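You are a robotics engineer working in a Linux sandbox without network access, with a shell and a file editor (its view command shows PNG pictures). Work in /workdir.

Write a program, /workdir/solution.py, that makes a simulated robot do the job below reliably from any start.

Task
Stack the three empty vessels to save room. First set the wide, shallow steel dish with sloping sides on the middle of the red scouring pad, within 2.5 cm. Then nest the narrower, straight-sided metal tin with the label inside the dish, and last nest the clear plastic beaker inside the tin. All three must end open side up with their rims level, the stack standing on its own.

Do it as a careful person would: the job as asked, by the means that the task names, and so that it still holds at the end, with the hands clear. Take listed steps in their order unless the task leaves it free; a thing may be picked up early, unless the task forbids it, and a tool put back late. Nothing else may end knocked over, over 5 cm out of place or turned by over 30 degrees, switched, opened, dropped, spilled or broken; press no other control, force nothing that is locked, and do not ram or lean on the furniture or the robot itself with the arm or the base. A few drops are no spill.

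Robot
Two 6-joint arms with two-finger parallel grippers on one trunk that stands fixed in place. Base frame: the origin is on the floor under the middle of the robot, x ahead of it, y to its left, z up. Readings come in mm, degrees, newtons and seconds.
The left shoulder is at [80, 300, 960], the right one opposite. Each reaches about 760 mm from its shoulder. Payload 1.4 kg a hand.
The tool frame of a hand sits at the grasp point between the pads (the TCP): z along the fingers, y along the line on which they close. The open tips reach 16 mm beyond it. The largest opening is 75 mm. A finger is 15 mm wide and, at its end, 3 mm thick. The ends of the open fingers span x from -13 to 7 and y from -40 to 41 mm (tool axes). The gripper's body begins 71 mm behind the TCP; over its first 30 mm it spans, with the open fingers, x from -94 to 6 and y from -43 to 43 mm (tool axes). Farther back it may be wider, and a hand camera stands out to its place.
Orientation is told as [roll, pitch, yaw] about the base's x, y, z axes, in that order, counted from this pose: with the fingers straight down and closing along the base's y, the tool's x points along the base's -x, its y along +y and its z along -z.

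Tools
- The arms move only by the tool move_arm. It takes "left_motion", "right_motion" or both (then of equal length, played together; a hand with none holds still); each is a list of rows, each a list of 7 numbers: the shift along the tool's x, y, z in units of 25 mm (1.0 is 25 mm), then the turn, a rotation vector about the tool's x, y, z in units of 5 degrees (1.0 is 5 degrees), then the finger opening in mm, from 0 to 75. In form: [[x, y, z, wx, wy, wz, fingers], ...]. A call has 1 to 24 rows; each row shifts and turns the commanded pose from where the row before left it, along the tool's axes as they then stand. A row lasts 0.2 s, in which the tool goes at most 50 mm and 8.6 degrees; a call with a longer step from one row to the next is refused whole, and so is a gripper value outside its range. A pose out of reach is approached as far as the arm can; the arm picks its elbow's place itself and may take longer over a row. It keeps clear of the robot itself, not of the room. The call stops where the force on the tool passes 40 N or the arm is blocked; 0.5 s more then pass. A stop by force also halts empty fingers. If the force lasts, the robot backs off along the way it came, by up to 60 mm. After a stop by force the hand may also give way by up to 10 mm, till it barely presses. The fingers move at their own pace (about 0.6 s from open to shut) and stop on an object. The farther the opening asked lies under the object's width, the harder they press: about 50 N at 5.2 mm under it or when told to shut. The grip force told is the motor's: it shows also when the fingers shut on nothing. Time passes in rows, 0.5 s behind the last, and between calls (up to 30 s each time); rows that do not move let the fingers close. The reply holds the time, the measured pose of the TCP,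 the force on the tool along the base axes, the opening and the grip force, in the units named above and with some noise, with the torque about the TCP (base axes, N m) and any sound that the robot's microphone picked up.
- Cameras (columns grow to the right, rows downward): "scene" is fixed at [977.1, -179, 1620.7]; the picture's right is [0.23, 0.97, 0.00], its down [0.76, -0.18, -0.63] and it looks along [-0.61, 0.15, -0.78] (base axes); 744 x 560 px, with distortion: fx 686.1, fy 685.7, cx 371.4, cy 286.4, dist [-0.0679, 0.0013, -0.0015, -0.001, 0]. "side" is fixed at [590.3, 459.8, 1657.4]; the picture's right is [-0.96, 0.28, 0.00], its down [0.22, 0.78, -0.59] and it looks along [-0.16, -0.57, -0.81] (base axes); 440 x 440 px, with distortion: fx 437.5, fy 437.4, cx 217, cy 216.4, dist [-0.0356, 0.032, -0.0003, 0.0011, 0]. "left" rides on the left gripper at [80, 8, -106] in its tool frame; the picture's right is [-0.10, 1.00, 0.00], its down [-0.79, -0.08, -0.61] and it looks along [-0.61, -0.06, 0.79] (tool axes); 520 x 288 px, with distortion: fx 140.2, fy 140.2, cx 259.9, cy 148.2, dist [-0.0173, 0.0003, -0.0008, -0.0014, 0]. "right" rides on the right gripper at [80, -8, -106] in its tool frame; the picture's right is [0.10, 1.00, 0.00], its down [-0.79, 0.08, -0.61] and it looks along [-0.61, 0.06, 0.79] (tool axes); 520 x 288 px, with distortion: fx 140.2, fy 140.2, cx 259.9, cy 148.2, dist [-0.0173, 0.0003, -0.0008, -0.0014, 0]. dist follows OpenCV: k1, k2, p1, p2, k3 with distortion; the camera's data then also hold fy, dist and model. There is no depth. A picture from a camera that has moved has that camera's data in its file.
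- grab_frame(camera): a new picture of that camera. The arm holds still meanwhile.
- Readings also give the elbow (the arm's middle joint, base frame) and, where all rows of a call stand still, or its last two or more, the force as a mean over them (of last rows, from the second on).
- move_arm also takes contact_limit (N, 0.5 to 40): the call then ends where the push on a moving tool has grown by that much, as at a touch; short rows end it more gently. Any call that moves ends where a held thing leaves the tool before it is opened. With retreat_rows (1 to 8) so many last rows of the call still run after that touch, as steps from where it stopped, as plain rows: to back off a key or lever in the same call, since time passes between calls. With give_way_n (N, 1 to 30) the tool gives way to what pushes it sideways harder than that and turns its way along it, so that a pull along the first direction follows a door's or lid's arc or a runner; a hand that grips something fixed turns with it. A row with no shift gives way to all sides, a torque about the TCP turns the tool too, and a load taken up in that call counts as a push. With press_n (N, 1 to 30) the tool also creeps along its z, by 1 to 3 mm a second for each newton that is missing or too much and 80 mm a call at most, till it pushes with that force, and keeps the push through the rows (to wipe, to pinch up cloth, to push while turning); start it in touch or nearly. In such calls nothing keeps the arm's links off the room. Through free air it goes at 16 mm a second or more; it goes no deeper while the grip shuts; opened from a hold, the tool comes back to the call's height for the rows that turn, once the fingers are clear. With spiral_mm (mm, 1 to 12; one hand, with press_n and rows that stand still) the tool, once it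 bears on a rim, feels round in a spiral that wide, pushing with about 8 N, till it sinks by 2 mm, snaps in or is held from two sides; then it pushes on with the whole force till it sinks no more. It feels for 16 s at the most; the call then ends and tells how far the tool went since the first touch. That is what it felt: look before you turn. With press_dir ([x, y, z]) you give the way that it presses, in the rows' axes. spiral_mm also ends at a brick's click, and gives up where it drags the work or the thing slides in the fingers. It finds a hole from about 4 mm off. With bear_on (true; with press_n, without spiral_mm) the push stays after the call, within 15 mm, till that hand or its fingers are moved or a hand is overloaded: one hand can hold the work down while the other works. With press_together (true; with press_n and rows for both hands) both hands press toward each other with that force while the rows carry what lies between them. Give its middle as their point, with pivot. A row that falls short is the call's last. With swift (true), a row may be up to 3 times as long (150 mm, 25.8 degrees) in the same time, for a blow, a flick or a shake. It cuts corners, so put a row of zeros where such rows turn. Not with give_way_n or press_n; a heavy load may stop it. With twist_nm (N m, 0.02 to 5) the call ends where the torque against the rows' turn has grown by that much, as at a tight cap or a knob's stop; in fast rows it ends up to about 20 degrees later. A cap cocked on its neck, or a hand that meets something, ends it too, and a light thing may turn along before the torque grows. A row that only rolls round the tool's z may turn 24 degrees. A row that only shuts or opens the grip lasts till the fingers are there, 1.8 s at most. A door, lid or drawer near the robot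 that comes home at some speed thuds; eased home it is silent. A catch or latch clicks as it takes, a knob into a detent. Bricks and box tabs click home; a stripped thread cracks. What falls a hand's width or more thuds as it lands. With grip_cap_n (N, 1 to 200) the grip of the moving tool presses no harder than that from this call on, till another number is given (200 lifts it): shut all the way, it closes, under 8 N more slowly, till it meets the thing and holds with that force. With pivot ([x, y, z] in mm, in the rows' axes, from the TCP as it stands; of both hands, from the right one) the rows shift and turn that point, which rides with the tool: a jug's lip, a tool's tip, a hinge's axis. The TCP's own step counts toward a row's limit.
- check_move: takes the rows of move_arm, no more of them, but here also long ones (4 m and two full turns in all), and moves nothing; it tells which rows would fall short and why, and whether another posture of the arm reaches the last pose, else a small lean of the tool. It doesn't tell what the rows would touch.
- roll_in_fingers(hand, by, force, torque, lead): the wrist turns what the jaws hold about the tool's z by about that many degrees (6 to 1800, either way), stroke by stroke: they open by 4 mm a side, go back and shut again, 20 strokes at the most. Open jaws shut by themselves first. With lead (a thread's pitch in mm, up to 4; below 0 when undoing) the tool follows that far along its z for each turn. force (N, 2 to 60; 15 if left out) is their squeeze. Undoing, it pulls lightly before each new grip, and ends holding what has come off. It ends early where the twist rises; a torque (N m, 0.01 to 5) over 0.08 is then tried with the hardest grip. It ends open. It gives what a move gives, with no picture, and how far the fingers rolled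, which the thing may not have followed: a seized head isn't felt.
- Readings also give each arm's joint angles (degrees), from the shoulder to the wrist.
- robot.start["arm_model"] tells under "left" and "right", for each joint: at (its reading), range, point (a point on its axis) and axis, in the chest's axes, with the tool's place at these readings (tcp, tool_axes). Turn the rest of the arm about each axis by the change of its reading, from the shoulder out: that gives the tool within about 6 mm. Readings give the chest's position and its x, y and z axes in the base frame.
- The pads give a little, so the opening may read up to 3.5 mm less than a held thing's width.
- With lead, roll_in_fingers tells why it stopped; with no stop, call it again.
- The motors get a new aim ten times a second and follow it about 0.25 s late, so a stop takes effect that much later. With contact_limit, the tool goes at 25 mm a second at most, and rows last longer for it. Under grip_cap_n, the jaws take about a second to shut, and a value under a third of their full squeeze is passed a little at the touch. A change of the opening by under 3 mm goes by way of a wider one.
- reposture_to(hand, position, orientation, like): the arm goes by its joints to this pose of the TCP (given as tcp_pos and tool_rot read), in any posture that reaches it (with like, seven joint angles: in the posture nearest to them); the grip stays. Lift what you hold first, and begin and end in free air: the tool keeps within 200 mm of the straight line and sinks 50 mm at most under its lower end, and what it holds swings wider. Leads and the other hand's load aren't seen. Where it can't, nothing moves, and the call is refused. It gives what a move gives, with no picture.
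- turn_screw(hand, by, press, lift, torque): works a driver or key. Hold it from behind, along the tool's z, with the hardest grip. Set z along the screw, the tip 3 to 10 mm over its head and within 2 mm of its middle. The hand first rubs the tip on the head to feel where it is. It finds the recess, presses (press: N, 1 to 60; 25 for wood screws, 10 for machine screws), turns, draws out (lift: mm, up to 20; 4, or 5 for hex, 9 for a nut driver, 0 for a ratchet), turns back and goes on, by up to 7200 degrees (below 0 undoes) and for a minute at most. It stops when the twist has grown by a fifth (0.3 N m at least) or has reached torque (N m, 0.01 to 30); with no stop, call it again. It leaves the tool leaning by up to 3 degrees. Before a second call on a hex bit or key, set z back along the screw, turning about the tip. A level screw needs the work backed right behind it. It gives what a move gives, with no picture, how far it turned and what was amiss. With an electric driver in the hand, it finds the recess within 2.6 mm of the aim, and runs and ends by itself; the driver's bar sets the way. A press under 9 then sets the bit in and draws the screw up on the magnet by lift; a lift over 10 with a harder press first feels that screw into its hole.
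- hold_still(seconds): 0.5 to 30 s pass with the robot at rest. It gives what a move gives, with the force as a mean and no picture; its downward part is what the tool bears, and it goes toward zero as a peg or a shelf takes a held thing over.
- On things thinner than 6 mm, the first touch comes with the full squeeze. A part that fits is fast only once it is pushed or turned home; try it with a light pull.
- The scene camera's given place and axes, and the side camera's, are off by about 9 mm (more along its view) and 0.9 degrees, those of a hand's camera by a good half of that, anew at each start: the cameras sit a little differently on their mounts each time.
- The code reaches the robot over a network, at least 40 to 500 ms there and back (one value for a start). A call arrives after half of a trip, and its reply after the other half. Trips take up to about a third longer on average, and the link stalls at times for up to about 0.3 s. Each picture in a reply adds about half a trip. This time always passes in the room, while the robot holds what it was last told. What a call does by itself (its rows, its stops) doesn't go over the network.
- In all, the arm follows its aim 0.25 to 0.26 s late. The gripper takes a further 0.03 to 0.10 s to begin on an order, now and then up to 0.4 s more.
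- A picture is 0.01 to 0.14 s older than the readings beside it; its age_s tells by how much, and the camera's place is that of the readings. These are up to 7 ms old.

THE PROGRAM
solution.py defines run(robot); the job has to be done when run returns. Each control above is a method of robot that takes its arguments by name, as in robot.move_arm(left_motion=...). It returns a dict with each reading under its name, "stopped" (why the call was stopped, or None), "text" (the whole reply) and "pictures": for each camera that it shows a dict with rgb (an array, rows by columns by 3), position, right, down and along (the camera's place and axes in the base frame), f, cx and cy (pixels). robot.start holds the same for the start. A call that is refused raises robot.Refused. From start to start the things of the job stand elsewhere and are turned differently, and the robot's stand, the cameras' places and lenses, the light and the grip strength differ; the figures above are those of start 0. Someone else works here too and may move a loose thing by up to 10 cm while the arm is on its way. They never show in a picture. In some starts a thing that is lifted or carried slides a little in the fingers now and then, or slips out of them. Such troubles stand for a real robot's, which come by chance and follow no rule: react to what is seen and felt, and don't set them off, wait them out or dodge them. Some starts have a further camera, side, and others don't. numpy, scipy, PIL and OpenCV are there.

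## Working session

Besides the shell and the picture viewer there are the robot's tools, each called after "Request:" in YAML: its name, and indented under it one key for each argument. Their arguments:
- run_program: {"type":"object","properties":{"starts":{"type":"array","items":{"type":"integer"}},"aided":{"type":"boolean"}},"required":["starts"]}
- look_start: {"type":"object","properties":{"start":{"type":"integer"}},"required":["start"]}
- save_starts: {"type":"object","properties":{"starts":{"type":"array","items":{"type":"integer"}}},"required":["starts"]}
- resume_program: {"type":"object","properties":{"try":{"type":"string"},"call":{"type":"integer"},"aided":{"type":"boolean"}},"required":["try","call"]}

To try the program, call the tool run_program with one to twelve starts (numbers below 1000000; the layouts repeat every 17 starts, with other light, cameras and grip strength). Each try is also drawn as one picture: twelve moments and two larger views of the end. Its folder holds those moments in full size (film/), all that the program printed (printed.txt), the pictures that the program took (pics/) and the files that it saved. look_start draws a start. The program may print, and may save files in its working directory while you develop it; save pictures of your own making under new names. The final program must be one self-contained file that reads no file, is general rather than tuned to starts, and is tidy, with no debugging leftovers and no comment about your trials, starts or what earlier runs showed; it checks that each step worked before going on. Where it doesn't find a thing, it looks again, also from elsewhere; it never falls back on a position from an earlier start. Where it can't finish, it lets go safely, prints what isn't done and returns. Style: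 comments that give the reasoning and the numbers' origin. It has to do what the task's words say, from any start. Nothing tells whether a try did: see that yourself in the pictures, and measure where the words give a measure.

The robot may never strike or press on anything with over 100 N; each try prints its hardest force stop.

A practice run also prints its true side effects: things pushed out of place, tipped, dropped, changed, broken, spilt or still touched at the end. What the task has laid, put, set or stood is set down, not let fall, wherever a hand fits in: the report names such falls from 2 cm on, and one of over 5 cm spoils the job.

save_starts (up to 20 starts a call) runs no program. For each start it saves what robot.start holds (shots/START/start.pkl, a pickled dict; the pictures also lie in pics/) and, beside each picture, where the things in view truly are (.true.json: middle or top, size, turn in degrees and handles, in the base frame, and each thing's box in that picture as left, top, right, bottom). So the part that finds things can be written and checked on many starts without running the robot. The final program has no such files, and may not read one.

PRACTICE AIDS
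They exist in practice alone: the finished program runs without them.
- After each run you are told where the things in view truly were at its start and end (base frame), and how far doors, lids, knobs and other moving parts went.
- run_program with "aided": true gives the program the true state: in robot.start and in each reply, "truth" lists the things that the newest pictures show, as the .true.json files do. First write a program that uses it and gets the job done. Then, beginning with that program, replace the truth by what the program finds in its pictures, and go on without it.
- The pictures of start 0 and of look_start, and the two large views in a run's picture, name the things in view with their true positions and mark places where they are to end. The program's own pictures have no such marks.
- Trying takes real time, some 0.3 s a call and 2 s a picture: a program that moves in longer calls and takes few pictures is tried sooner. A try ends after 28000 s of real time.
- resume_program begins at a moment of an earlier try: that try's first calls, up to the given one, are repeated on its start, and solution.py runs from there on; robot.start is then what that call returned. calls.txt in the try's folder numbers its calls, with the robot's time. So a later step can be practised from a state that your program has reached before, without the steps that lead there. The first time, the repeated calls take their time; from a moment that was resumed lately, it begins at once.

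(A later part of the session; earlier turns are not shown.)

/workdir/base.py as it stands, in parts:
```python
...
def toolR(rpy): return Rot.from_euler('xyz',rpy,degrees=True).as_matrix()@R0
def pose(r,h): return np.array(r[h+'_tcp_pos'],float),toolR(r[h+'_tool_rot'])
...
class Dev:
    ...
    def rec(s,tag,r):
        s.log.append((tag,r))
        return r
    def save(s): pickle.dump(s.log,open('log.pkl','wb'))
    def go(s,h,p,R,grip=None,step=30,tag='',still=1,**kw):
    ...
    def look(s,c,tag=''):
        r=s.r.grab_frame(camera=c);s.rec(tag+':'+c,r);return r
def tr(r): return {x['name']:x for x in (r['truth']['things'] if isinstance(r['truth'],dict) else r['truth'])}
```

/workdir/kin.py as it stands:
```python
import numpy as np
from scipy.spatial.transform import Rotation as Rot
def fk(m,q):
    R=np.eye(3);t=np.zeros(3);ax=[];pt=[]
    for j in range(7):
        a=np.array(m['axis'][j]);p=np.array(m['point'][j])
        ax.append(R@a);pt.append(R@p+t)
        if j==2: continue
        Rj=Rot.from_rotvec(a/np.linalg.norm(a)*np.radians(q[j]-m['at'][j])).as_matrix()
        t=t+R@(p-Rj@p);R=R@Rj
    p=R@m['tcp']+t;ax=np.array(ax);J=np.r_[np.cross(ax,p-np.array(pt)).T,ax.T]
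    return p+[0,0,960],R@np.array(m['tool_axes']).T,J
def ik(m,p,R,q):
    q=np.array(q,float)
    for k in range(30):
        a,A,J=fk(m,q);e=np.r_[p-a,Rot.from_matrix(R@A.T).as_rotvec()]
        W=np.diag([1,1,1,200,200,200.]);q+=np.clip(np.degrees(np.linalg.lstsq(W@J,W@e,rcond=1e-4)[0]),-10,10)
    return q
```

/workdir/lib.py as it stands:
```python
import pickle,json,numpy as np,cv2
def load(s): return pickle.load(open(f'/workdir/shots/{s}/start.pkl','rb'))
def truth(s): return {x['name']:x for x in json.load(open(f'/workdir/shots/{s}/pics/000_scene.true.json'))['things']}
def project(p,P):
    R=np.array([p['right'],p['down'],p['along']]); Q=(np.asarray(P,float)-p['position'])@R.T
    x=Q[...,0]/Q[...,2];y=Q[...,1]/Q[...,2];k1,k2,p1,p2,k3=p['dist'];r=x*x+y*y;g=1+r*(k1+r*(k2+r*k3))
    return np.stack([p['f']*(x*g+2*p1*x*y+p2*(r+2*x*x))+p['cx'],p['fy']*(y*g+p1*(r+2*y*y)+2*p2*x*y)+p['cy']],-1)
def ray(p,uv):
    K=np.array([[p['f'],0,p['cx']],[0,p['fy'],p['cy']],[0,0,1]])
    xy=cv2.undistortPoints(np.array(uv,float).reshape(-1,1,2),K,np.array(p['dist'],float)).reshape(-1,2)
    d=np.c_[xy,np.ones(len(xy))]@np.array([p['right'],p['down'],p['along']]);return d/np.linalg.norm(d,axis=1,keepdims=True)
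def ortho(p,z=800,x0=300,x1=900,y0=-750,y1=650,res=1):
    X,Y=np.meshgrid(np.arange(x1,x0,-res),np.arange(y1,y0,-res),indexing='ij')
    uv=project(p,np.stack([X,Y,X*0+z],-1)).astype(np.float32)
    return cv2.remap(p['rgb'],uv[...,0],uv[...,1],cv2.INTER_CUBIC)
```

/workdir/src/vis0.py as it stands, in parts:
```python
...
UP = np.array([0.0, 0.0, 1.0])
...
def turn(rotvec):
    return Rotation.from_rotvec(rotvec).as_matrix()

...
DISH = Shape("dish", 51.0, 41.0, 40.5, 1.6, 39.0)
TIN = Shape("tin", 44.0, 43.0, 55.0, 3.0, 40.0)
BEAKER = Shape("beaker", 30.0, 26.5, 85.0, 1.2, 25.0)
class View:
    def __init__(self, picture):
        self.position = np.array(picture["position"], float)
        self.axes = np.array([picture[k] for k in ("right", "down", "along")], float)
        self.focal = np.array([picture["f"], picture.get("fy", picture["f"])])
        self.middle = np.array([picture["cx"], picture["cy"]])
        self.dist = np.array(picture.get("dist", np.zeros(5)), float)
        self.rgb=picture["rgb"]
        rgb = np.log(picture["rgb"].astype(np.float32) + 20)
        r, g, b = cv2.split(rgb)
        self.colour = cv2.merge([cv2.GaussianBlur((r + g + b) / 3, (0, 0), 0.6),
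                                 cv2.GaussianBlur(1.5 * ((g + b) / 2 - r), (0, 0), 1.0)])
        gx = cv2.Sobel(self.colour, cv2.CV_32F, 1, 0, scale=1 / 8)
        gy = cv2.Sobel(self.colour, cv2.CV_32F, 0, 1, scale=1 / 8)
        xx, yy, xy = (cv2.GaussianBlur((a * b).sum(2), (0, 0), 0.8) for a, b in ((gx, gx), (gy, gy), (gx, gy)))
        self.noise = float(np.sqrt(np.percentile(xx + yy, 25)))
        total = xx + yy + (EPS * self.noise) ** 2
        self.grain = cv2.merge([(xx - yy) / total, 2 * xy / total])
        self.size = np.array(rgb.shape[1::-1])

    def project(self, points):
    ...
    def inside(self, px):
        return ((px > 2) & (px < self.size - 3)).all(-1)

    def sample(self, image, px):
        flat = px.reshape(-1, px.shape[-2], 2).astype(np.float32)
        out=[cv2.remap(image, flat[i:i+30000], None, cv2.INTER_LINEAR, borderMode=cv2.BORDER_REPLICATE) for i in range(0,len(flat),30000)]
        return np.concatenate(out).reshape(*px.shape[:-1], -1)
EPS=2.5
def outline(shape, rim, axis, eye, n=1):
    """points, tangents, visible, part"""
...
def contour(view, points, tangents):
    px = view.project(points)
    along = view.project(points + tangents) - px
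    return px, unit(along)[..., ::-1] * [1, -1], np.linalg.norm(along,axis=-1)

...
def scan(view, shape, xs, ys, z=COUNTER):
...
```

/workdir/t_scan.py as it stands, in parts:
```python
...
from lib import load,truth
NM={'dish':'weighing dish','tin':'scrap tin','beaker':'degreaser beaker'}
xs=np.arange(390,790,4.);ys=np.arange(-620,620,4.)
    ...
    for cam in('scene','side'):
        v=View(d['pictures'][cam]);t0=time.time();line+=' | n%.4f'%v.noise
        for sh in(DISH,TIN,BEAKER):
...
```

```bash
cd /workdir; python3 - <<'E'
s=open('src/vis0.py').read()
s=s.replace("        self.size = np","        self.tensor = cv2.merge([xx,yy,xy])\n        self.size = np")
s+='''
def edges(view, px, normal, reach):
    steps = np.arange(-np.ceil(2*reach+2), np.ceil(2*reach+2) + 0.1, 0.5)
    at = px[:, None] + steps[:, None] * normal[:, None]
    nx, ny = normal[:, :1], normal[:, 1:]
    slide = normal[:, None, ::-1] * [1, -1]
    j = sum(view.sample(view.tensor, at + k * slide) for k in (-1, 0, 1)) / 3
    across = j[..., 0] * nx * nx + j[..., 1] * ny * ny + 2 * j[..., 2] * nx * ny
    along = j[..., 0] + j[..., 1] - across
    across = cv2.GaussianBlur(across,(5,1),1.0)
    quality = np.clip((across - along) / (across + along + (EPS * view.noise) ** 2), 0, 1)
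    peak = np.zeros_like(across, bool)
    peak[:, 1:-1] = (across[:, 1:-1] >= across[:, :-2]) & (across[:, 1:-1] > across[:, 2:])
    merit = peak * quality * np.exp(-0.5 * (steps / reach) ** 2)
    best = np.clip(merit.argmax(1), 1, len(steps) - 2)
    row = np.arange(len(px))
    a, b, c = (across[row, best + k] for k in (-1, 0, 1))
    shift = np.clip(0.5 * (a - c) / np.minimum(a - 2 * b + c, -1e-12), -1, 1)
    return steps[best] + 0.5 * shift, (peak * quality)[row, best]

def fit(view, shape, rim, axis, spread=(20, 20, 5), lean=3.0, reaches=(3, 3, 2, 2, 1.5, 1, 1, 1), hide=None, full=False):
    rim0, axis0 = np.array(rim, float), np.array(axis, float)
    prior = 1 / np.array([*spread, *np.radians([lean, lean])]) ** 2
    x = np.zeros(5)
    for reach in reaches:
        rim, axis = rim0 + x[:3], turn([*x[3:], 0]) @ axis0
        p, t, v, kind = outline(shape, rim, axis, view.position, 2)
        px, normal, length = contour(view, p, t)
        w = v & view.inside(px)
        if hide: w &= ~hide(p)
        off, quality = edges(view, px, normal, reach)
        pull = np.stack([((view.project(p + 0.1 * e) - px) * normal).sum(1) * 10 for e in np.eye(3)], 1)
        J = np.c_[pull, np.cross(p - rim, pull)[:, :2]]
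        step = np.zeros(5)
        for _ in range(3):
            miss = off - J @ step
            weight = w * quality / (1 + (miss / (0.6*reach)) ** 2) ** 2
            H = J.T @ (weight[:, None] * J) + np.diag(prior)
            step = np.linalg.solve(H, J.T @ (weight * off) - prior * x)
        x += step
    rim, axis = rim0 + x[:3], turn([*x[3:], 0]) @ axis0
    score = (w * quality * np.exp(-0.5 * (miss / 0.8) ** 2)).sum() / max(w.sum(),0.6*v.sum())
    if full: return rim,axis,score,dict(J=J,miss=miss,weight=weight,prior=prior,px=px,normal=normal,w=w,kind=kind,H=H,x=x)
    return rim, axis, score
'''
open('src/vis0.py','w').write(s)
E
cat > t_cal.py <<'E'
import sys,os,time;sys.path.insert(0,'src')
from vis0 import *
import vis0
from lib import load,truth
np.set_printoptions(suppress=True,precision=2,linewidth=200)
NM={'dish':'weighing dish','tin':'scrap tin','beaker':'degreaser beaker'}
V=[(View(load(s)['pictures']['scene']),truth(s)) for s in sorted(int(x) for x in os.listdir('shots'))]
for sh in (DISH,TIN,BEAKER):
    C=[]
    for v,T in V:
        c=T[NM[sh.name]]['centre'];xs=c[0]+np.arange(-48,48,2.);ys=c[1]+np.arange(-48,48,2.)
        S=scan(v,sh,xs,ys);i=np.unravel_index(S.argmax(),S.shape);C.append([xs[i[0]],ys[i[1]],800+sh.height])
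    for it in range(5):
        A=np.eye(4)*1e-1;b=np.zeros(4);sc=[];tl=[];ims=[]
        for (v,T),c in zip(V,C):
            rim,axis,score,D=fit(v,sh,c,UP,(20,20,6),1.0,full=True);sc.append(score)
            p0=v.project(outline(sh,rim,axis,v.position,2)[0])
            K=np.stack([((v.project(outline(replace(sh,**{k:getattr(sh,k)+.1}),rim,axis,v.position,2)[0])-p0)*D['normal']).sum(1)*10 for k in('top','foot','height','floor')],1)
            W=D['weight'][:,None];B=K.T@(W*D['J'])
            A+=K.T@(W*K)-B@np.linalg.solve(D['H'],B.T);b+=K.T@(W[:,0]*D['miss'])
            m=v.project(rim-[0,0,sh.height/2]);k=5;M=np.array([[k,0,-k*m[0]+240],[0,k,-k*m[1]+240]])
            im=cv2.warpAffine(v.rgb[:,:,::-1],M,(480,480),flags=cv2.INTER_CUBIC)
            for u in D['px'][D['w']]: cv2.circle(im,tuple((M@[*u,1]).round().astype(int).tolist()),1,(0,255,0),-1)
            ims.append(im)
        dx=np.linalg.solve(A,b);sh=replace(sh,top=sh.top+dx[0],foot=sh.foot+dx[1],height=sh.height+dx[2],floor=sh.floor+dx[3])
    print(sh,np.mean(sc),np.min(sc))
    cv2.imwrite(f'pics/cal_{sh.name}.png',np.hstack([ims[i] for i in (0,10,11,15)]))
cv2.imwrite('pics/h.png',np.vstack([cv2.imread(f'pics/cal_{n}.png') for n in NM]))
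E
python3 t_cal.py
```

```text
Shape(name='dish', top=np.float64(52.478323465134245), foot=np.float64(41.287981419964275), height=np.float64(41.187184003070115), wall=1.6, floor=np.float64(40.17251919616461)) 0.5536066026663814 0.41253701028042905
Shape(name='tin', top=np.float64(43.54371920089761), foot=np.float64(41.774819524417126), height=np.float64(56.560186319456385), wall=3.0, floor=np.float64(40.18940095238417)) 0.6070977658142102 0.32116129837684304
Shape(name='beaker', top=np.float64(30.518004484693158), foot=np.float64(25.74812103262936), height=np.float64(87.10670814875886), wall=1.2, floor=np.float64(26.861212010853084)) 0.511959177185666 0.3327308040218883
```

View /workdir/pics/h.png

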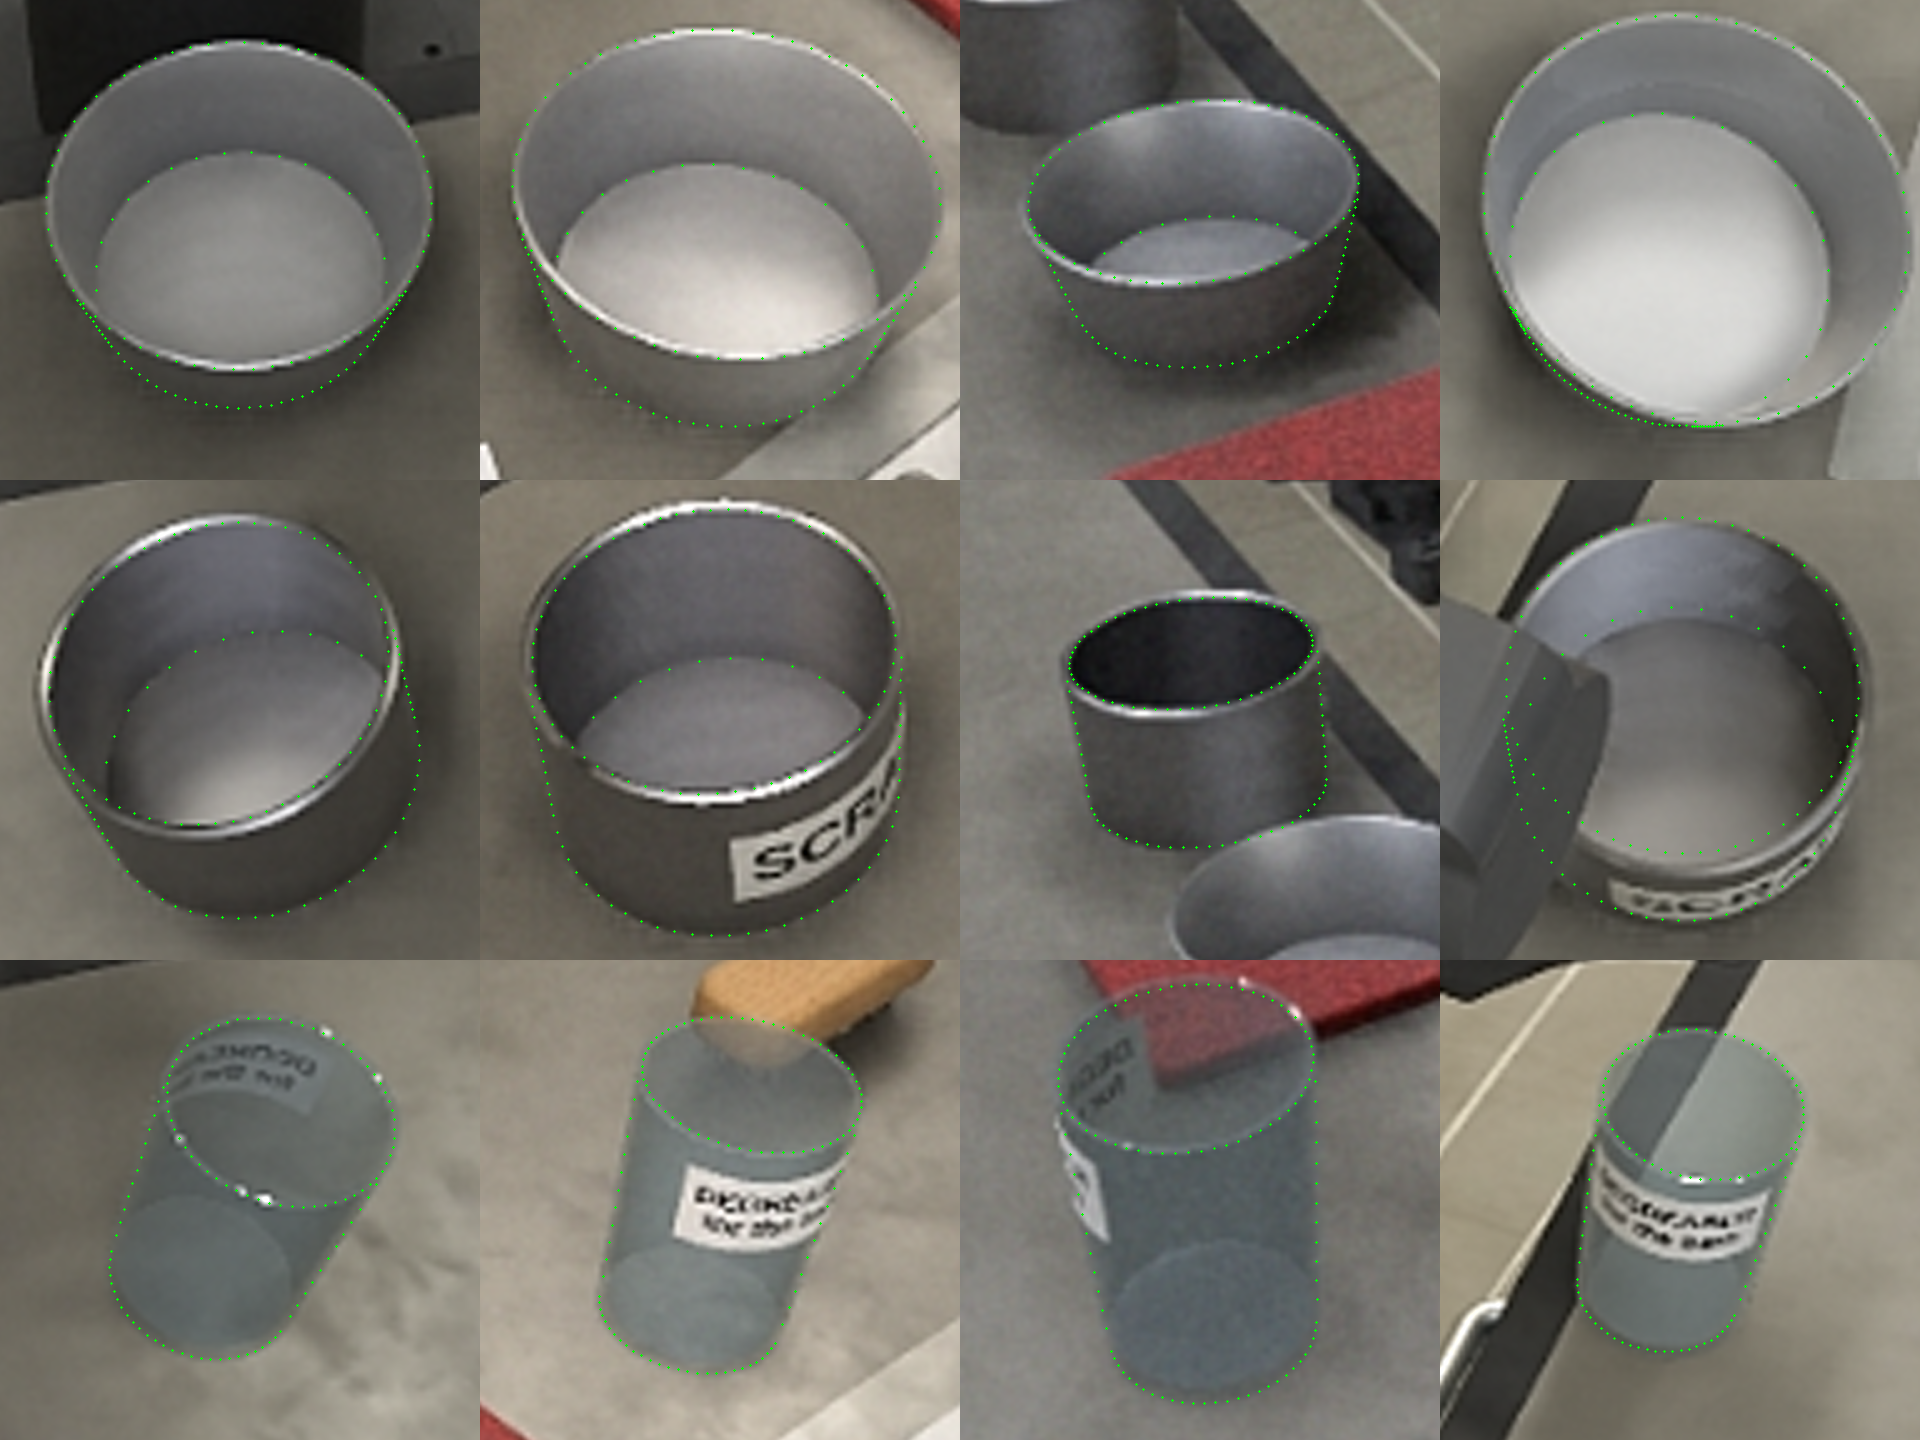

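```bash
cd /workdir; python3 -c "
from lib import *
from base import *
from kin import *
import os
np.set_printoptions(suppress=True,precision=1,linewidth=200)
d=load(0);p=d['pictures']['right'];t,R=pose(d,'right')
for uv in [(222,134),(298,141),(205,160),(165,188),(146,215),(360,212),(345,187),(313,162),(214,208),(295,230),(175,262),(330,255)]:
    o=R.T@(p['position']-t);r=R.T@ray(p,uv)[0];print(uv,o+r*(7-o[0])/r[0])
def tri(obs):
    A=np.zeros((3,3));b=np.zeros(3)
    for s,uv in obs:
        d=load(s);p=d['pictures']['scene'];t,R=pose(d,'right')
        r=R.T@ray(p,uv)[0];M=np.eye(3)-np.outer(r,r);A+=M;b+=M@(R.T@(p['position']-t))
    return np.linalg.solve(A,b)
print('cube',tri([(2,(342,130)),(7,(342,145)),(8,(389,127)),(11,(344,175)),(12,(447,163)),(13,(434,171)),(14,(336,135)),(4,(167,322)),(9,(256,228)),(5,(327,132))]))
ims=[]
for s in range(12):
    ims.append(cv2.resize(load(s)['pictures']['right']['rgb'][120:170,205:315,::-1],None,fx=4,fy=4,interpolation=cv2.INTER_CUBIC))
    d=load(s);p=d['pictures']['right'];t,R=pose(d,'right')
    for y in(-37.5,37.5): cv2.circle(ims[-1],tuple(((project(p,t+R@[3,y,16])-[205,120]+.5)*4).astype(int).tolist()),3,(0,255,0),-1)
cv2.imwrite('pics/h.png',np.vstack([np.hstack(ims[i:i+4]) for i in (0,4,8)]))
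L=pickle.load(open('runs/004_start0/log.pkl','rb'));m=L[0][1]['arm_model']['right']
for tag,r in L[1:60:8]:
    if 'cmd' in r: a,A,J=fk(m,r['right_joint angles']);t,R=pose(r,'right');print(a-t,np.degrees(Rot.from_matrix(A@R.T).as_rotvec()))
L=pickle.load(open('runs/004_start7/log.pkl','rb'))
for tag,r in L[:12]: print(tag,r.get('time_s'),r.get('right_tcp_pos'),tr(r)['scrap tin']['centre'],r.get('right_gripper_width'),r.get('right_gripper_force'))
"
```

```text
(222, 134) [  7.  -38.1   6.8]
(298, 141) [ 7.  35.1  5.5]
(205, 160) [  7.  -42.8 -29.9]
(165, 188) [  7.  -58.2 -55.9]
(146, 215) [  7.  -59.1 -72.2]
(360, 212) [  7.   57.6 -64.8]
(345, 187) [  7.   57.  -46.9]
(313, 162) [  7.   41.3 -23.4]
(214, 208) [  7.  -27.  -66.4]
(295, 230) [  7.   15.9 -76. ]
(175, 262) [  7.  -36.6 -90.4]
(330, 255) [  7.   30.3 -86.3]
cube [  83.5   -9.1 -120.3]
[ 0.1  0.3 -0.1] [0. 0. 0.]
[ 0.2 -0.5 -0.2] [-0.1 -0.  -0.1]
[-0.2  0.3 -0.4] [0.1 0.  0. ]
[-0.1  0.1  0.2] [ 0.1 -0.1 -0. ]
[-0.1  0.4 -0. ] [-0.  0. -0.]
[-0.1  0.5  0.3] [-0. -0. -0.]
[-0.1 -0.2 -0.3] [-0.  0. -0.]
[-0.1 -0.1 -0. ] [ 0.  -0.  -0.1]
start 0.0 [399.4, -299.3, 884.5] [553.0, -304.0, 828.0] 74.9 0.0
up 1.4 [398.6, -299.4, 954.8] [553.0, -304.0, 828.0] 74.9 0.1
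hover 3.4 [492.7, -345.5, 935.0] [553.0, -304.0, 828.0] 40.0 0.2
hover:right None None [553.0, -304.0, 828.0] None None
pre 5.0 [549.1, -349.9, 891.5] [616.0, -252.0, 828.0] 40.0 0.0
pre 5.8 [552.6, -347.2, 888.1] [616.0, -252.0, 828.0] 40.0 0.0
down 7.4 [557.9, -347.6, 854.3] [616.0, -252.0, 828.0] 40.0 0.1
down 8.2 [551.7, -345.8, 846.4] [616.0, -252.0, 828.0] 40.0 0.2
down 9.0 [551.6, -346.0, 846.3] [616.0, -252.0, 828.0] 40.0 0.1
shut 10.0 [550.7, -346.2, 845.7] [616.0, -252.0, 828.0] 0.0 46.2
lift 11.6 [551.9, -346.5, 947.9] [616.0, -252.0, 828.0] 0.0 45.8
:scene None None [616.0, -252.0, 828.0] None None
```

View /workdir/pics/h.png

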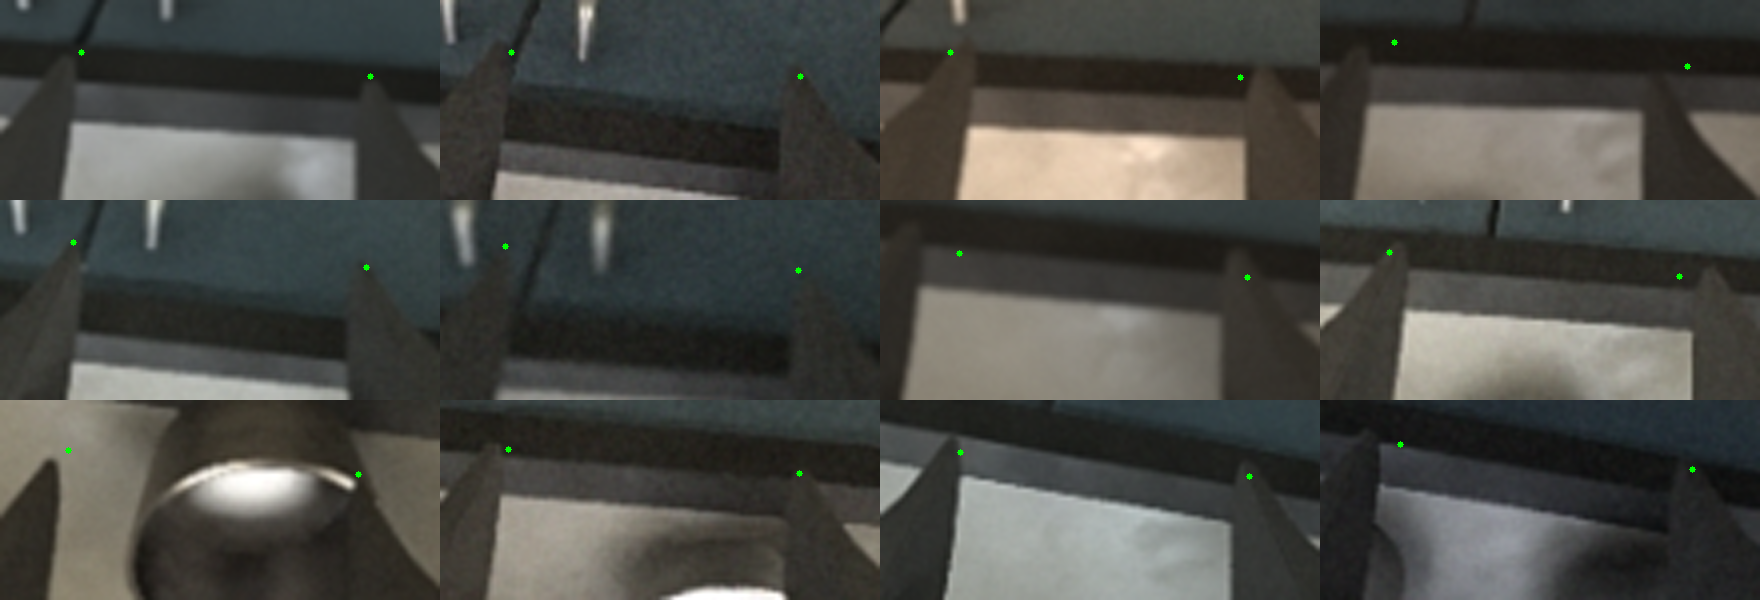

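```bash
cd /workdir; cat > exp3.py <<'E'
def run(robot):
    d=Dev(robot);d.rec('start',robot.start)
    try:
        for h,sg in(('right',-1),('left',1)):
            p0,Rs=pose(d.last,h)
            d.go(h,np.array([p0[0]-20,p0[1],965]),toolR([0,-10,0]),tag='up',still=0)
            d.go(h,np.array([500.,sg*250,965]),toolR([0,-5,-sg*7]),tag='survey',still=0);d.look(h,'survey')
    finally: d.save()
E
cat base.py exp3.py | sed 's/^        print(tag.*$//' > solution.py
```

```text
(no output)
```

Request:
run_program:
  starts: [1,2,3,4,5,6,8,10]
  aided: true

```text
start 1: the program ran to its end; ended at 8 s after 6 calls; force stops 0; side effects: none; picture: runs/005_start1/film.png
truly, at the start (base frame, mm): weighing dish middle [543.0, -193.0, 820.0], turned 171.0 degrees; scouring pad middle [682.0, -31.0, 805.0], turned 149.0 degrees; scrap tin middle [655.0, -461.0, 828.0], turned -10.0 degrees; degreaser beaker middle [537.0, 63.0, 843.0], turned 148.0 degrees; nail brush middle [625.0, 228.0, 817.0], turned -90.0 degrees; jaws drawer middle [702.0, 235.0, 687.0], slid to 0.0 (shut 0.0, open 420.0); green start button middle [786.0, -385.0, 850.0], slid to -0.0 (shut 0.0, open 4.0); black stop button middle [786.0, -435.0, 850.0], slid to -0.0 (shut 0.0, open 4.0); blue count clear button middle [786.0, -485.0, 850.0], slid to -0.0 (shut 0.0, open 4.0)
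truly, at the end (base frame, mm): weighing dish middle [543.0, -193.0, 820.0], turned 171.0 degrees; scouring pad middle [682.0, -31.0, 805.0], turned 149.0 degrees; scrap tin middle [655.0, -461.0, 828.0], turned -10.0 degrees; degreaser beaker middle [537.0, 63.0, 843.0], turned 148.0 degrees; nail brush middle [625.0, 228.0, 817.0], turned -90.0 degrees; jaws drawer middle [702.0, 235.0, 687.0], slid to 0.0 (shut 0.0, open 420.0); green start button middle [786.0, -385.0, 850.0], slid to -0.0 (shut 0.0, open 4.0); black stop button middle [786.0, -435.0, 850.0], slid to -0.0 (shut 0.0, open 4.0); blue count clear button middle [786.0, -485.0, 850.0], slid to -0.0 (shut 0.0, open 4.0); cell light switch middle [782.0, -556.0, 852.0], turned to 90.0 degrees (shut 0.0, open 90.0); console emergency stop middle [769.0, -600.0, 935.0], slid to 0.0 (shut 0.0, open 8.0); collets drawer middle [702.0, 235.0, 557.0], slid to 0.0 (shut 0.0, open 420.0)
truly, parts that move: jaws drawer slides from 0 (shut) to 420 (open) mm: 0 at the start, 0 to 0 on the way, 0 at the end; green start button slides from 0 (shut) to 4 (open) mm: -0 at the start, -0 to -0 on the way, -0 at the end; black stop button slides from 0 (shut) to 4 (open) mm: -0 at the start, -0 to -0 on the way, -0 at the end; blue count clear button slides from 0 (shut) to 4 (open) mm: -0 at the start, -0 to -0 on the way, -0 at the end; cell light switch turns from 0 (shut) to 90 (open) degrees: 90 at the start, 90 to 90 on the way, 90 at the end; console emergency stop slides from 0 (shut) to 8 (open) mm: 0 at the start, 0 to 0 on the way, 0 at the end; collets drawer slides from 0 (shut) to 420 (open) mm: 0 at the start, 0 to 0 on the way, 0 at the end

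start 2: the program ran to its end; ended at 7 s after 6 calls; force stops 0; side effects: none; picture: runs/005_start2/film.png
truly, at the start (base frame, mm): weighing dish middle [522.0, -25.0, 820.0], turned -122.0 degrees; scouring pad middle [505.0, 179.0, 805.0], turned 82.0 degrees; scrap tin middle [649.0, -228.0, 828.0], turned 80.0 degrees; degreaser beaker middle [556.0, 330.0, 843.0], turned -178.0 degrees; nail brush middle [575.0, 440.0, 817.0], turned -90.0 degrees; jaws drawer middle [652.0, 185.0, 687.0], slid to 0.0 (shut 0.0, open 420.0); green start button middle [736.0, -435.0, 850.0], slid to -0.0 (shut 0.0, open 4.0); black stop button middle [736.0, -485.0, 850.0], slid to -0.0 (shut 0.0, open 4.0); blue count clear button middle [736.0, -535.0, 850.0], slid to -0.0 (shut 0.0, open 4.0); collets drawer middle [652.0, 185.0, 557.0], slid to 0.0 (shut 0.0, open 420.0)
truly, at the end (base frame, mm): weighing dish middle [522.0, -25.0, 820.0], turned -122.0 degrees; scouring pad middle [505.0, 179.0, 805.0], turned 82.0 degrees; scrap tin middle [649.0, -228.0, 828.0], turned 80.0 degrees; degreaser beaker middle [556.0, 330.0, 843.0], turned -178.0 degrees; nail brush middle [575.0, 440.0, 817.0], turned -90.0 degrees; green start button middle [736.0, -435.0, 850.0], slid to -0.0 (shut 0.0, open 4.0); jaws drawer middle [652.0, 185.0, 687.0], slid to 0.0 (shut 0.0, open 420.0); black stop button middle [736.0, -485.0, 850.0], slid to -0.0 (shut 0.0, open 4.0); blue count clear button middle [736.0, -535.0, 850.0], slid to -0.0 (shut 0.0, open 4.0); eighty-hole perforated plate middle [874.0, -44.0, 876.0], turned -89.0 degrees; cell light switch middle [732.0, -606.0, 852.0], turned to 90.0 degrees (shut 0.0, open 90.0); collets drawer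 middle [652.0, 185.0, 557.0], slid to 0.0 (shut 0.0, open 420.0); console emergency stop middle [719.0, -650.0, 935.0], slid to 0.0 (shut 0.0, open 8.0)
truly, parts that move: jaws drawer slides from 0 (shut) to 420 (open) mm: 0 at the start, 0 to 0 on the way, 0 at the end; green start button slides from 0 (shut) to 4 (open) mm: -0 at the start, -0 to -0 on the way, -0 at the end; black stop button slides from 0 (shut) to 4 (open) mm: -0 at the start, -0 to -0 on the way, -0 at the end; blue count clear button slides from 0 (shut) to 4 (open) mm: -0 at the start, -0 to -0 on the way, -0 at the end; collets drawer slides from 0 (shut) to 420 (open) mm: 0 at the start, 0 to 0 on the way, 0 at the end; cell light switch turns from 0 (shut) to 90 (open) degrees: 90 at the start, 90 to 90 on the way, 90 at the end; console emergency stop slides from 0 (shut) to 8 (open) mm: 0 at the start, 0 to 0 on the way, 0 at the end

start 3: the program ran to its end; ended at 6 s after 6 calls; force stops 0; side effects: none; picture: runs/005_start3/film.png
truly, at the start (base frame, mm): weighing dish middle [529.0, -94.0, 820.0], turned -177.0 degrees; scouring pad middle [616.0, 60.0, 805.0], turned 12.0 degrees; scrap tin middle [584.0, -332.0, 828.0], turned -6.0 degrees; degreaser beaker middle [546.0, 177.0, 843.0], turned -29.0 degrees; nail brush middle [575.0, 338.0, 817.0], turned -90.0 degrees; jaws drawer middle [652.0, 285.0, 687.0], slid to 0.0 (shut 0.0, open 420.0); green start button middle [736.0, -335.0, 850.0], slid to -0.0 (shut 0.0, open 4.0); black stop button middle [736.0, -385.0, 850.0], slid to -0.0 (shut 0.0, open 4.0); blue count clear button middle [736.0, -435.0, 850.0], slid to -0.0 (shut 0.0, open 4.0); cell light switch middle [732.0, -506.0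, 852.0], turned to 90.0 degrees (shut 0.0, open 90.0); console emergency stop middle [719.0, -550.0, 935.0], slid to 0.0 (shut 0.0, open 8.0); collets drawer middle [652.0, 285.0, 557.0], slid to 0.0 (shut 0.0, open 420.0); main switch middle [732.0, -581.0, 852.0], turned to 90.0 degrees (shut 0.0, open 90.0)
truly, at the end (base frame, mm): weighing dish middle [529.0, -94.0, 820.0], turned -177.0 degrees; scouring pad middle [616.0, 60.0, 805.0], turned 12.0 degrees; scrap tin middle [584.0, -332.0, 828.0], turned -6.0 degrees; degreaser beaker middle [546.0, 177.0, 843.0], turned -29.0 degrees; nail brush middle [575.0, 338.0, 817.0], turned -90.0 degrees; green start button middle [736.0, -335.0, 850.0], slid to -0.0 (shut 0.0, open 4.0); black stop button middle [736.0, -385.0, 850.0], slid to -0.0 (shut 0.0, open 4.0); blue count clear button middle [736.0, -435.0, 850.0], slid to -0.0 (shut 0.0, open 4.0); jaws drawer middle [652.0, 285.0, 687.0], slid to 0.0 (shut 0.0, open 420.0); cell light switch middle [732.0, -506.0, 852.0], turned to 90.0 degrees (shut 0.0, open 90.0); console emergency stop middle [719.0, -550.0, 935.0], slid to 0.0 (shut 0.0, open 8.0); main switch middle [732.0, -581.0, 852.0], turned to 90.0 degrees (shut 0.0, open 90.0); eighty-hole perforated plate middle [874.0, 56.0, 876.0], turned -89.0 degrees; collets drawer middle [652.0, 285.0, 557.0], slid to 0.0 (shut 0.0, open 420.0)
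truly, parts that move: jaws drawer slides from 0 (shut) to 420 (open) mm: 0 at the start, 0 to 0 on the way, 0 at the end; green start button slides from 0 (shut) to 4 (open) mm: -0 at the start, -0 to -0 on the way, -0 at the end; black stop button slides from 0 (shut) to 4 (open) mm: -0 at the start, -0 to -0 on the way, -0 at the end; blue count clear button slides from 0 (shut) to 4 (open) mm: -0 at the start, -0 to -0 on the way, -0 at the end; cell light switch turns from 0 (shut) to 90 (open) degrees: 90 at the start, 90 to 90 on the way, 90 at the end; console emergency stop slides from 0 (shut) to 8 (open) mm: 0 at the start, 0 to 0 on the way, 0 at the end; collets drawer slides from 0 (shut) to 420 (open) mm: 0 at the start, 0 to 0 on the way, 0 at the end; main switch turns from 0 (shut) to 90 (open) degrees: 90 at the start, 90 to 90 on the way, 90 at the end

start 4: the program ran to its end; ended at 8 s after 6 calls; force stops 0; side effects: none; picture: runs/005_start4/film.png
truly, at the start (base frame, mm): weighing dish middle [667.0, -269.0, 820.0], turned -26.0 degrees; scouring pad middle [584.0, -75.0, 805.0], turned -22.0 degrees; scrap tin middle [675.0, -446.0, 828.0], turned -98.0 degrees; degreaser beaker middle [559.0, 90.0, 843.0], turned -178.0 degrees; nail brush middle [625.0, 183.0, 817.0], turned -90.0 degrees; jaws drawer middle [702.0, 235.0, 687.0], slid to 0.0 (shut 0.0, open 420.0); green start button middle [786.0, -385.0, 850.0], slid to -0.0 (shut 0.0, open 4.0); black stop button middle [786.0, -435.0, 850.0], slid to -0.0 (shut 0.0, open 4.0); blue count clear button middle [786.0, -485.0, 850.0], slid to -0.0 (shut 0.0, open 4.0)
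truly, at the end (base frame, mm): weighing dish middle [667.0, -269.0, 820.0], turned -26.0 degrees; scouring pad middle [584.0, -75.0, 805.0], turned -22.0 degrees; scrap tin middle [675.0, -446.0, 828.0], turned -98.0 degrees; degreaser beaker middle [559.0, 90.0, 843.0], turned -178.0 degrees; nail brush middle [625.0, 183.0, 817.0], turned -90.0 degrees; green start button middle [786.0, -385.0, 850.0], slid to -0.0 (shut 0.0, open 4.0); jaws drawer middle [702.0, 235.0, 687.0], slid to 0.0 (shut 0.0, open 420.0); black stop button middle [786.0, -435.0, 850.0], slid to -0.0 (shut 0.0, open 4.0); blue count clear button middle [786.0, -485.0, 850.0], slid to -0.0 (shut 0.0, open 4.0); cell light switch middle [782.0, -556.0, 852.0], turned to 90.0 degrees (shut 0.0, open 90.0); console emergency stop middle [769.0, -600.0, 935.0], slid to 0.0 (shut 0.0, open 8.0)
truly, parts that move: jaws drawer slides from 0 (shut) to 420 (open) mm: 0 at the start, 0 to 0 on the way, 0 at the end; green start button slides from 0 (shut) to 4 (open) mm: -0 at the start, -0 to -0 on the way, -0 at the end; black stop button slides from 0 (shut) to 4 (open) mm: -0 at the start, -0 to -0 on the way, -0 at the end; blue count clear button slides from 0 (shut) to 4 (open) mm: -0 at the start, -0 to -0 on the way, -0 at the end; cell light switch turns from 0 (shut) to 90 (open) degrees: 90 at the start, 90 to 90 on the way, 90 at the end; console emergency stop slides from 0 (shut) to 8 (open) mm: 0 at the start, 0 to 0 on the way, 0 at the end

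start 5: the program ran to its end; ended at 8 s after 6 calls; force stops 0; side effects: none; picture: runs/005_start5/film.png
truly, at the start (base frame, mm): weighing dish middle [602.0, -21.0, 820.0], turned -80.0 degrees; scouring pad middle [589.0, 195.0, 805.0], turned 96.0 degrees; scrap tin middle [553.0, -205.0, 828.0], turned -150.0 degrees; degreaser beaker middle [710.0, 464.0, 843.0], turned 142.0 degrees; nail brush middle [625.0, 490.0, 817.0], turned -90.0 degrees; jaws drawer middle [702.0, 235.0, 687.0], slid to 0.0 (shut 0.0, open 420.0); green start button middle [786.0, -385.0, 850.0], slid to -0.0 (shut 0.0, open 4.0); black stop button middle [786.0, -435.0, 850.0], slid to -0.0 (shut 0.0, open 4.0); blue count clear button middle [786.0, -485.0, 850.0], slid to -0.0 (shut 0.0, open 4.0)
truly, at the end (base frame, mm): weighing dish middle [602.0, -21.0, 820.0], turned -80.0 degrees; scouring pad middle [589.0, 195.0, 805.0], turned 96.0 degrees; scrap tin middle [553.0, -205.0, 828.0], turned -150.0 degrees; degreaser beaker middle [710.0, 464.0, 843.0], turned 142.0 degrees; nail brush middle [625.0, 490.0, 817.0], turned -90.0 degrees; green start button middle [786.0, -385.0, 850.0], slid to -0.0 (shut 0.0, open 4.0); jaws drawer middle [702.0, 235.0, 687.0], slid to 0.0 (shut 0.0, open 420.0); black stop button middle [786.0, -435.0, 850.0], slid to -0.0 (shut 0.0, open 4.0); blue count clear button middle [786.0, -485.0, 850.0], slid to -0.0 (shut 0.0, open 4.0); cell light switch middle [782.0, -556.0, 852.0], turned to 90.0 degrees (shut 0.0, open 90.0); console emergency stop middle [769.0, -600.0, 935.0], slid to 0.0 (shut 0.0, open 8.0)
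truly, parts that move: jaws drawer slides from 0 (shut) to 420 (open) mm: 0 at the start, 0 to 0 on the way, 0 at the end; green start button slides from 0 (shut) to 4 (open) mm: -0 at the start, -0 to -0 on the way, -0 at the end; black stop button slides from 0 (shut) to 4 (open) mm: -0 at the start, -0 to -0 on the way, -0 at the end; blue count clear button slides from 0 (shut) to 4 (open) mm: -0 at the start, -0 to -0 on the way, -0 at the end; cell light switch turns from 0 (shut) to 90 (open) degrees: 90 at the start, 90 to 90 on the way, 90 at the end; console emergency stop slides from 0 (shut) to 8 (open) mm: 0 at the start, 0 to 0 on the way, 0 at the end

start 6: the program ran to its end; ended at 8 s after 6 calls; force stops 0; side effects: none; picture: runs/005_start6/film.png
truly, at the start (base frame, mm): weighing dish middle [648.0, -365.0, 820.0], turned 55.0 degrees; scouring pad middle [632.0, -132.0, 805.0], turned 108.0 degrees; scrap tin middle [500.0, -505.0, 828.0], turned 164.0 degrees; degreaser beaker middle [501.0, -11.0, 843.0], turned 111.0 degrees; nail brush middle [575.0, 129.0, 817.0], turned -90.0 degrees; jaws drawer middle [652.0, 185.0, 687.0], slid to 0.0 (shut 0.0, open 420.0); green start button middle [736.0, -435.0, 850.0], slid to -0.0 (shut 0.0, open 4.0); black stop button middle [736.0, -485.0, 850.0], slid to -0.0 (shut 0.0, open 4.0); blue count clear button middle [736.0, -535.0, 850.0], slid to -0.0 (shut 0.0, open 4.0); collets drawer middle [652.0, 185.0, 557.0], slid to 0.0 (shut 0.0, open 420.0)
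truly, at the end (base frame, mm): weighing dish middle [648.0, -365.0, 820.0], turned 55.0 degrees; scouring pad middle [632.0, -132.0, 805.0], turned 108.0 degrees; scrap tin middle [500.0, -505.0, 828.0], turned 164.0 degrees; degreaser beaker middle [501.0, -11.0, 843.0], turned 111.0 degrees; nail brush middle [575.0, 129.0, 817.0], turned -90.0 degrees; green start button middle [736.0, -435.0, 850.0], slid to -0.0 (shut 0.0, open 4.0); jaws drawer middle [652.0, 185.0, 687.0], slid to 0.0 (shut 0.0, open 420.0); black stop button middle [736.0, -485.0, 850.0], slid to -0.0 (shut 0.0, open 4.0); blue count clear button middle [736.0, -535.0, 850.0], slid to -0.0 (shut 0.0, open 4.0); cell light switch middle [732.0, -606.0, 852.0], turned to 90.0 degrees (shut 0.0, open 90.0); eighty-hole perforated plate middle [874.0, -44.0, 876.0], turned -89.0 degrees; collets drawer middle [652.0, 185.0, 557.0], slid to 0.0 (shut 0.0, open 420.0)
truly, parts that move: jaws drawer slides from 0 (shut) to 420 (open) mm: 0 at the start, 0 to 0 on the way, 0 at the end; green start button slides from 0 (shut) to 4 (open) mm: -0 at the start, -0 to -0 on the way, -0 at the end; black stop button slides from 0 (shut) to 4 (open) mm: -0 at the start, -0 to -0 on the way, -0 at the end; blue count clear button slides from 0 (shut) to 4 (open) mm: -0 at the start, -0 to -0 on the way, -0 at the end; collets drawer slides from 0 (shut) to 420 (open) mm: 0 at the start, 0 to 0 on the way, 0 at the end; cell light switch turns from 0 (shut) to 90 (open) degrees: 90 at the start, 90 to 90 on the way, 90 at the end

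start 8: the program ran to its end; ended at 8 s after 6 calls; force stops 0; side effects: none; picture: runs/005_start8/film.png
truly, at the start (base frame, mm): weighing dish middle [550.0, -80.0, 820.0], turned 170.0 degrees; scouring pad middle [571.0, 74.0, 805.0], turned -19.0 degrees; scrap tin middle [440.0, -281.0, 828.0], turned 74.0 degrees; degreaser beaker middle [551.0, 254.0, 843.0], turned 18.0 degrees; nail brush middle [570.0, 370.0, 817.0], turned -90.0 degrees; jaws drawer middle [602.0, 235.0, 687.0], slid to 0.0 (shut 0.0, open 420.0); green start button middle [686.0, -385.0, 850.0], slid to -0.0 (shut 0.0, open 4.0); black stop button middle [686.0, -435.0, 850.0], slid to -0.0 (shut 0.0, open 4.0); blue count clear button middle [686.0, -485.0, 850.0], slid to -0.0 (shut 0.0, open 4.0); cell light switch middle [682.0, -556.0, 852.0], turned to 90.0 degrees (shut 0.0, open 90.0); collets drawer middle [602.0, 235.0, 557.0], slid to 0.0 (shut 0.0, open 420.0); console emergency stop middle [669.0, -600.0, 935.0], slid to 0.0 (shut 0.0, open 8.0); main switch middle [682.0, -631.0, 852.0], turned to 90.0 degrees (shut 0.0, open 90.0)
truly, at the end (base frame, mm): weighing dish middle [550.0, -80.0, 820.0], turned 170.0 degrees; scouring pad middle [571.0, 74.0, 805.0], turned -19.0 degrees; scrap tin middle [440.0, -281.0, 828.0], turned 74.0 degrees; degreaser beaker middle [551.0, 254.0, 843.0], turned 18.0 degrees; nail brush middle [570.0, 370.0, 817.0], turned -90.0 degrees; green start button middle [686.0, -385.0, 850.0], slid to -0.0 (shut 0.0, open 4.0); black stop button middle [686.0, -435.0, 850.0], slid to -0.0 (shut 0.0, open 4.0); jaws drawer middle [602.0, 235.0, 687.0], slid to 0.0 (shut 0.0, open 420.0); blue count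 clear button middle [686.0, -485.0, 850.0], slid to -0.0 (shut 0.0, open 4.0); cell light switch middle [682.0, -556.0, 852.0], turned to 90.0 degrees (shut 0.0, open 90.0); console emergency stop middle [669.0, -600.0, 935.0], slid to 0.0 (shut 0.0, open 8.0); eighty-hole perforated plate middle [824.0, 6.0, 876.0], turned -89.0 degrees; collets drawer middle [602.0, 235.0, 557.0], slid to 0.0 (shut 0.0, open 420.0); main switch middle [682.0, -631.0, 852.0], turned to 90.0 degrees (shut 0.0, open 90.0)
truly, parts that move: jaws drawer slides from 0 (shut) to 420 (open) mm: 0 at the start, 0 to 0 on the way, 0 at the end; green start button slides from 0 (shut) to 4 (open) mm: -0 at the start, -0 to -0 on the way, -0 at the end; black stop button slides from 0 (shut) to 4 (open) mm: -0 at the start, -0 to -0 on the way, -0 at the end; blue count clear button slides from 0 (shut) to 4 (open) mm: -0 at the start, -0 to -0 on the way, -0 at the end; cell light switch turns from 0 (shut) to 90 (open) degrees: 90 at the start, 90 to 90 on the way, 90 at the end; collets drawer slides from 0 (shut) to 420 (open) mm: 0 at the start, 0 to 0 on the way, 0 at the end; console emergency stop slides from 0 (shut) to 8 (open) mm: 0 at the start, 0 to 0 on the way, 0 at the end; main switch turns from 0 (shut) to 90 (open) degrees: 90 at the start, 90 to 90 on the way, 90 at the end

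start 10: the program ran to its end; ended at 6 s after 6 calls; force stops 0; side effects: none; picture: runs/005_start10/film.png
truly, at the start (base frame, mm): weighing dish middle [651.0, 79.0, 820.0], turned -117.0 degrees; scouring pad middle [614.0, 237.0, 805.0], turned 179.0 degrees; scrap tin middle [580.0, -67.0, 828.0], turned 104.0 degrees; degreaser beaker middle [636.0, 372.0, 843.0], turned 68.0 degrees; nail brush middle [575.0, 506.0, 817.0], turned -90.0 degrees; jaws drawer middle [652.0, 285.0, 687.0], slid to 0.0 (shut 0.0, open 420.0); green start button middle [736.0, -335.0, 850.0], slid to -0.0 (shut 0.0, open 4.0); black stop button middle [736.0, -385.0, 850.0], slid to -0.0 (shut 0.0, open 4.0); blue count clear button middle [736.0, -435.0, 850.0], slid to -0.0 (shut 0.0, open 4.0); cell light switch middle [732.0, -506.0, 852.0], turned to 90.0 degrees (shut 0.0, open 90.0); console emergency stop middle [719.0, -550.0, 935.0], slid to 0.0 (shut 0.0, open 8.0); collets drawer middle [652.0, 285.0, 557.0], slid to 0.0 (shut 0.0, open 420.0); main switch middle [732.0, -581.0, 852.0], turned to 90.0 degrees (shut 0.0, open 90.0)
truly, at the end (base frame, mm): weighing dish middle [651.0, 79.0, 820.0], turned -117.0 degrees; scouring pad middle [614.0, 237.0, 805.0], turned 179.0 degrees; scrap tin middle [580.0, -67.0, 828.0], turned 104.0 degrees; degreaser beaker middle [636.0, 372.0, 843.0], turned 68.0 degrees; green start button middle [736.0, -335.0, 850.0], slid to -0.0 (shut 0.0, open 4.0); black stop button middle [736.0, -385.0, 850.0], slid to -0.0 (shut 0.0, open 4.0); nail brush middle [575.0, 506.0, 817.0], turned -90.0 degrees; blue count clear button middle [736.0, -435.0, 850.0], slid to -0.0 (shut 0.0, open 4.0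); jaws drawer middle [652.0, 285.0, 687.0], slid to 0.0 (shut 0.0, open 420.0); cell light switch middle [732.0, -506.0, 852.0], turned to 90.0 degrees (shut 0.0, open 90.0); console emergency stop middle [719.0, -550.0, 935.0], slid to 0.0 (shut 0.0, open 8.0); main switch middle [732.0, -581.0, 852.0], turned to 90.0 degrees (shut 0.0, open 90.0); eighty-hole perforated plate middle [874.0, 56.0, 876.0], turned -89.0 degrees; collets drawer middle [652.0, 285.0, 557.0], slid to 0.0 (shut 0.0, open 420.0)
truly, parts that move: jaws drawer slides from 0 (shut) to 420 (open) mm: 0 at the start, 0 to 0 on the way, 0 at the end; green start button slides from 0 (shut) to 4 (open) mm: -0 at the start, -0 to -0 on the way, -0 at the end; black stop button slides from 0 (shut) to 4 (open) mm: -0 at the start, -0 to -0 on the way, -0 at the end; blue count clear button slides from 0 (shut) to 4 (open) mm: -0 at the start, -0 to -0 on the way, -0 at the end; cell light switch turns from 0 (shut) to 90 (open) degrees: 90 at the start, 90 to 90 on the way, 90 at the end; console emergency stop slides from 0 (shut) to 8 (open) mm: 0 at the start, 0 to 0 on the way, 0 at the end; collets drawer slides from 0 (shut) to 420 (open) mm: 0 at the start, 0 to 0 on the way, 0 at the end; main switch turns from 0 (shut) to 90 (open) degrees: 90 at the start, 90 to 90 on the way, 90 at the end
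```

```bash
cd /workdir; python3 -c "
from lib import *
ims=[]
for s in (1,5,8,10):
    for tag,r in pickle.load(open(f'runs/005_start{s}/log.pkl','rb')):
        if ':' in tag: ims.append(list(r['pictures'].values())[0]['rgb'][:,:,::-1])
z=[cv2.resize((np.sqrt(im[120:240,140:380]/255.)*255).astype(np.uint8),(780,390),interpolation=cv2.INTER_CUBIC) for im in (ims[0],ims[1])]
cv2.imwrite('pics/h.png',np.vstack([np.hstack(ims[0:3]),np.hstack(ims[4:7]),np.hstack(z)]))
"
```

```text
(no output)
```

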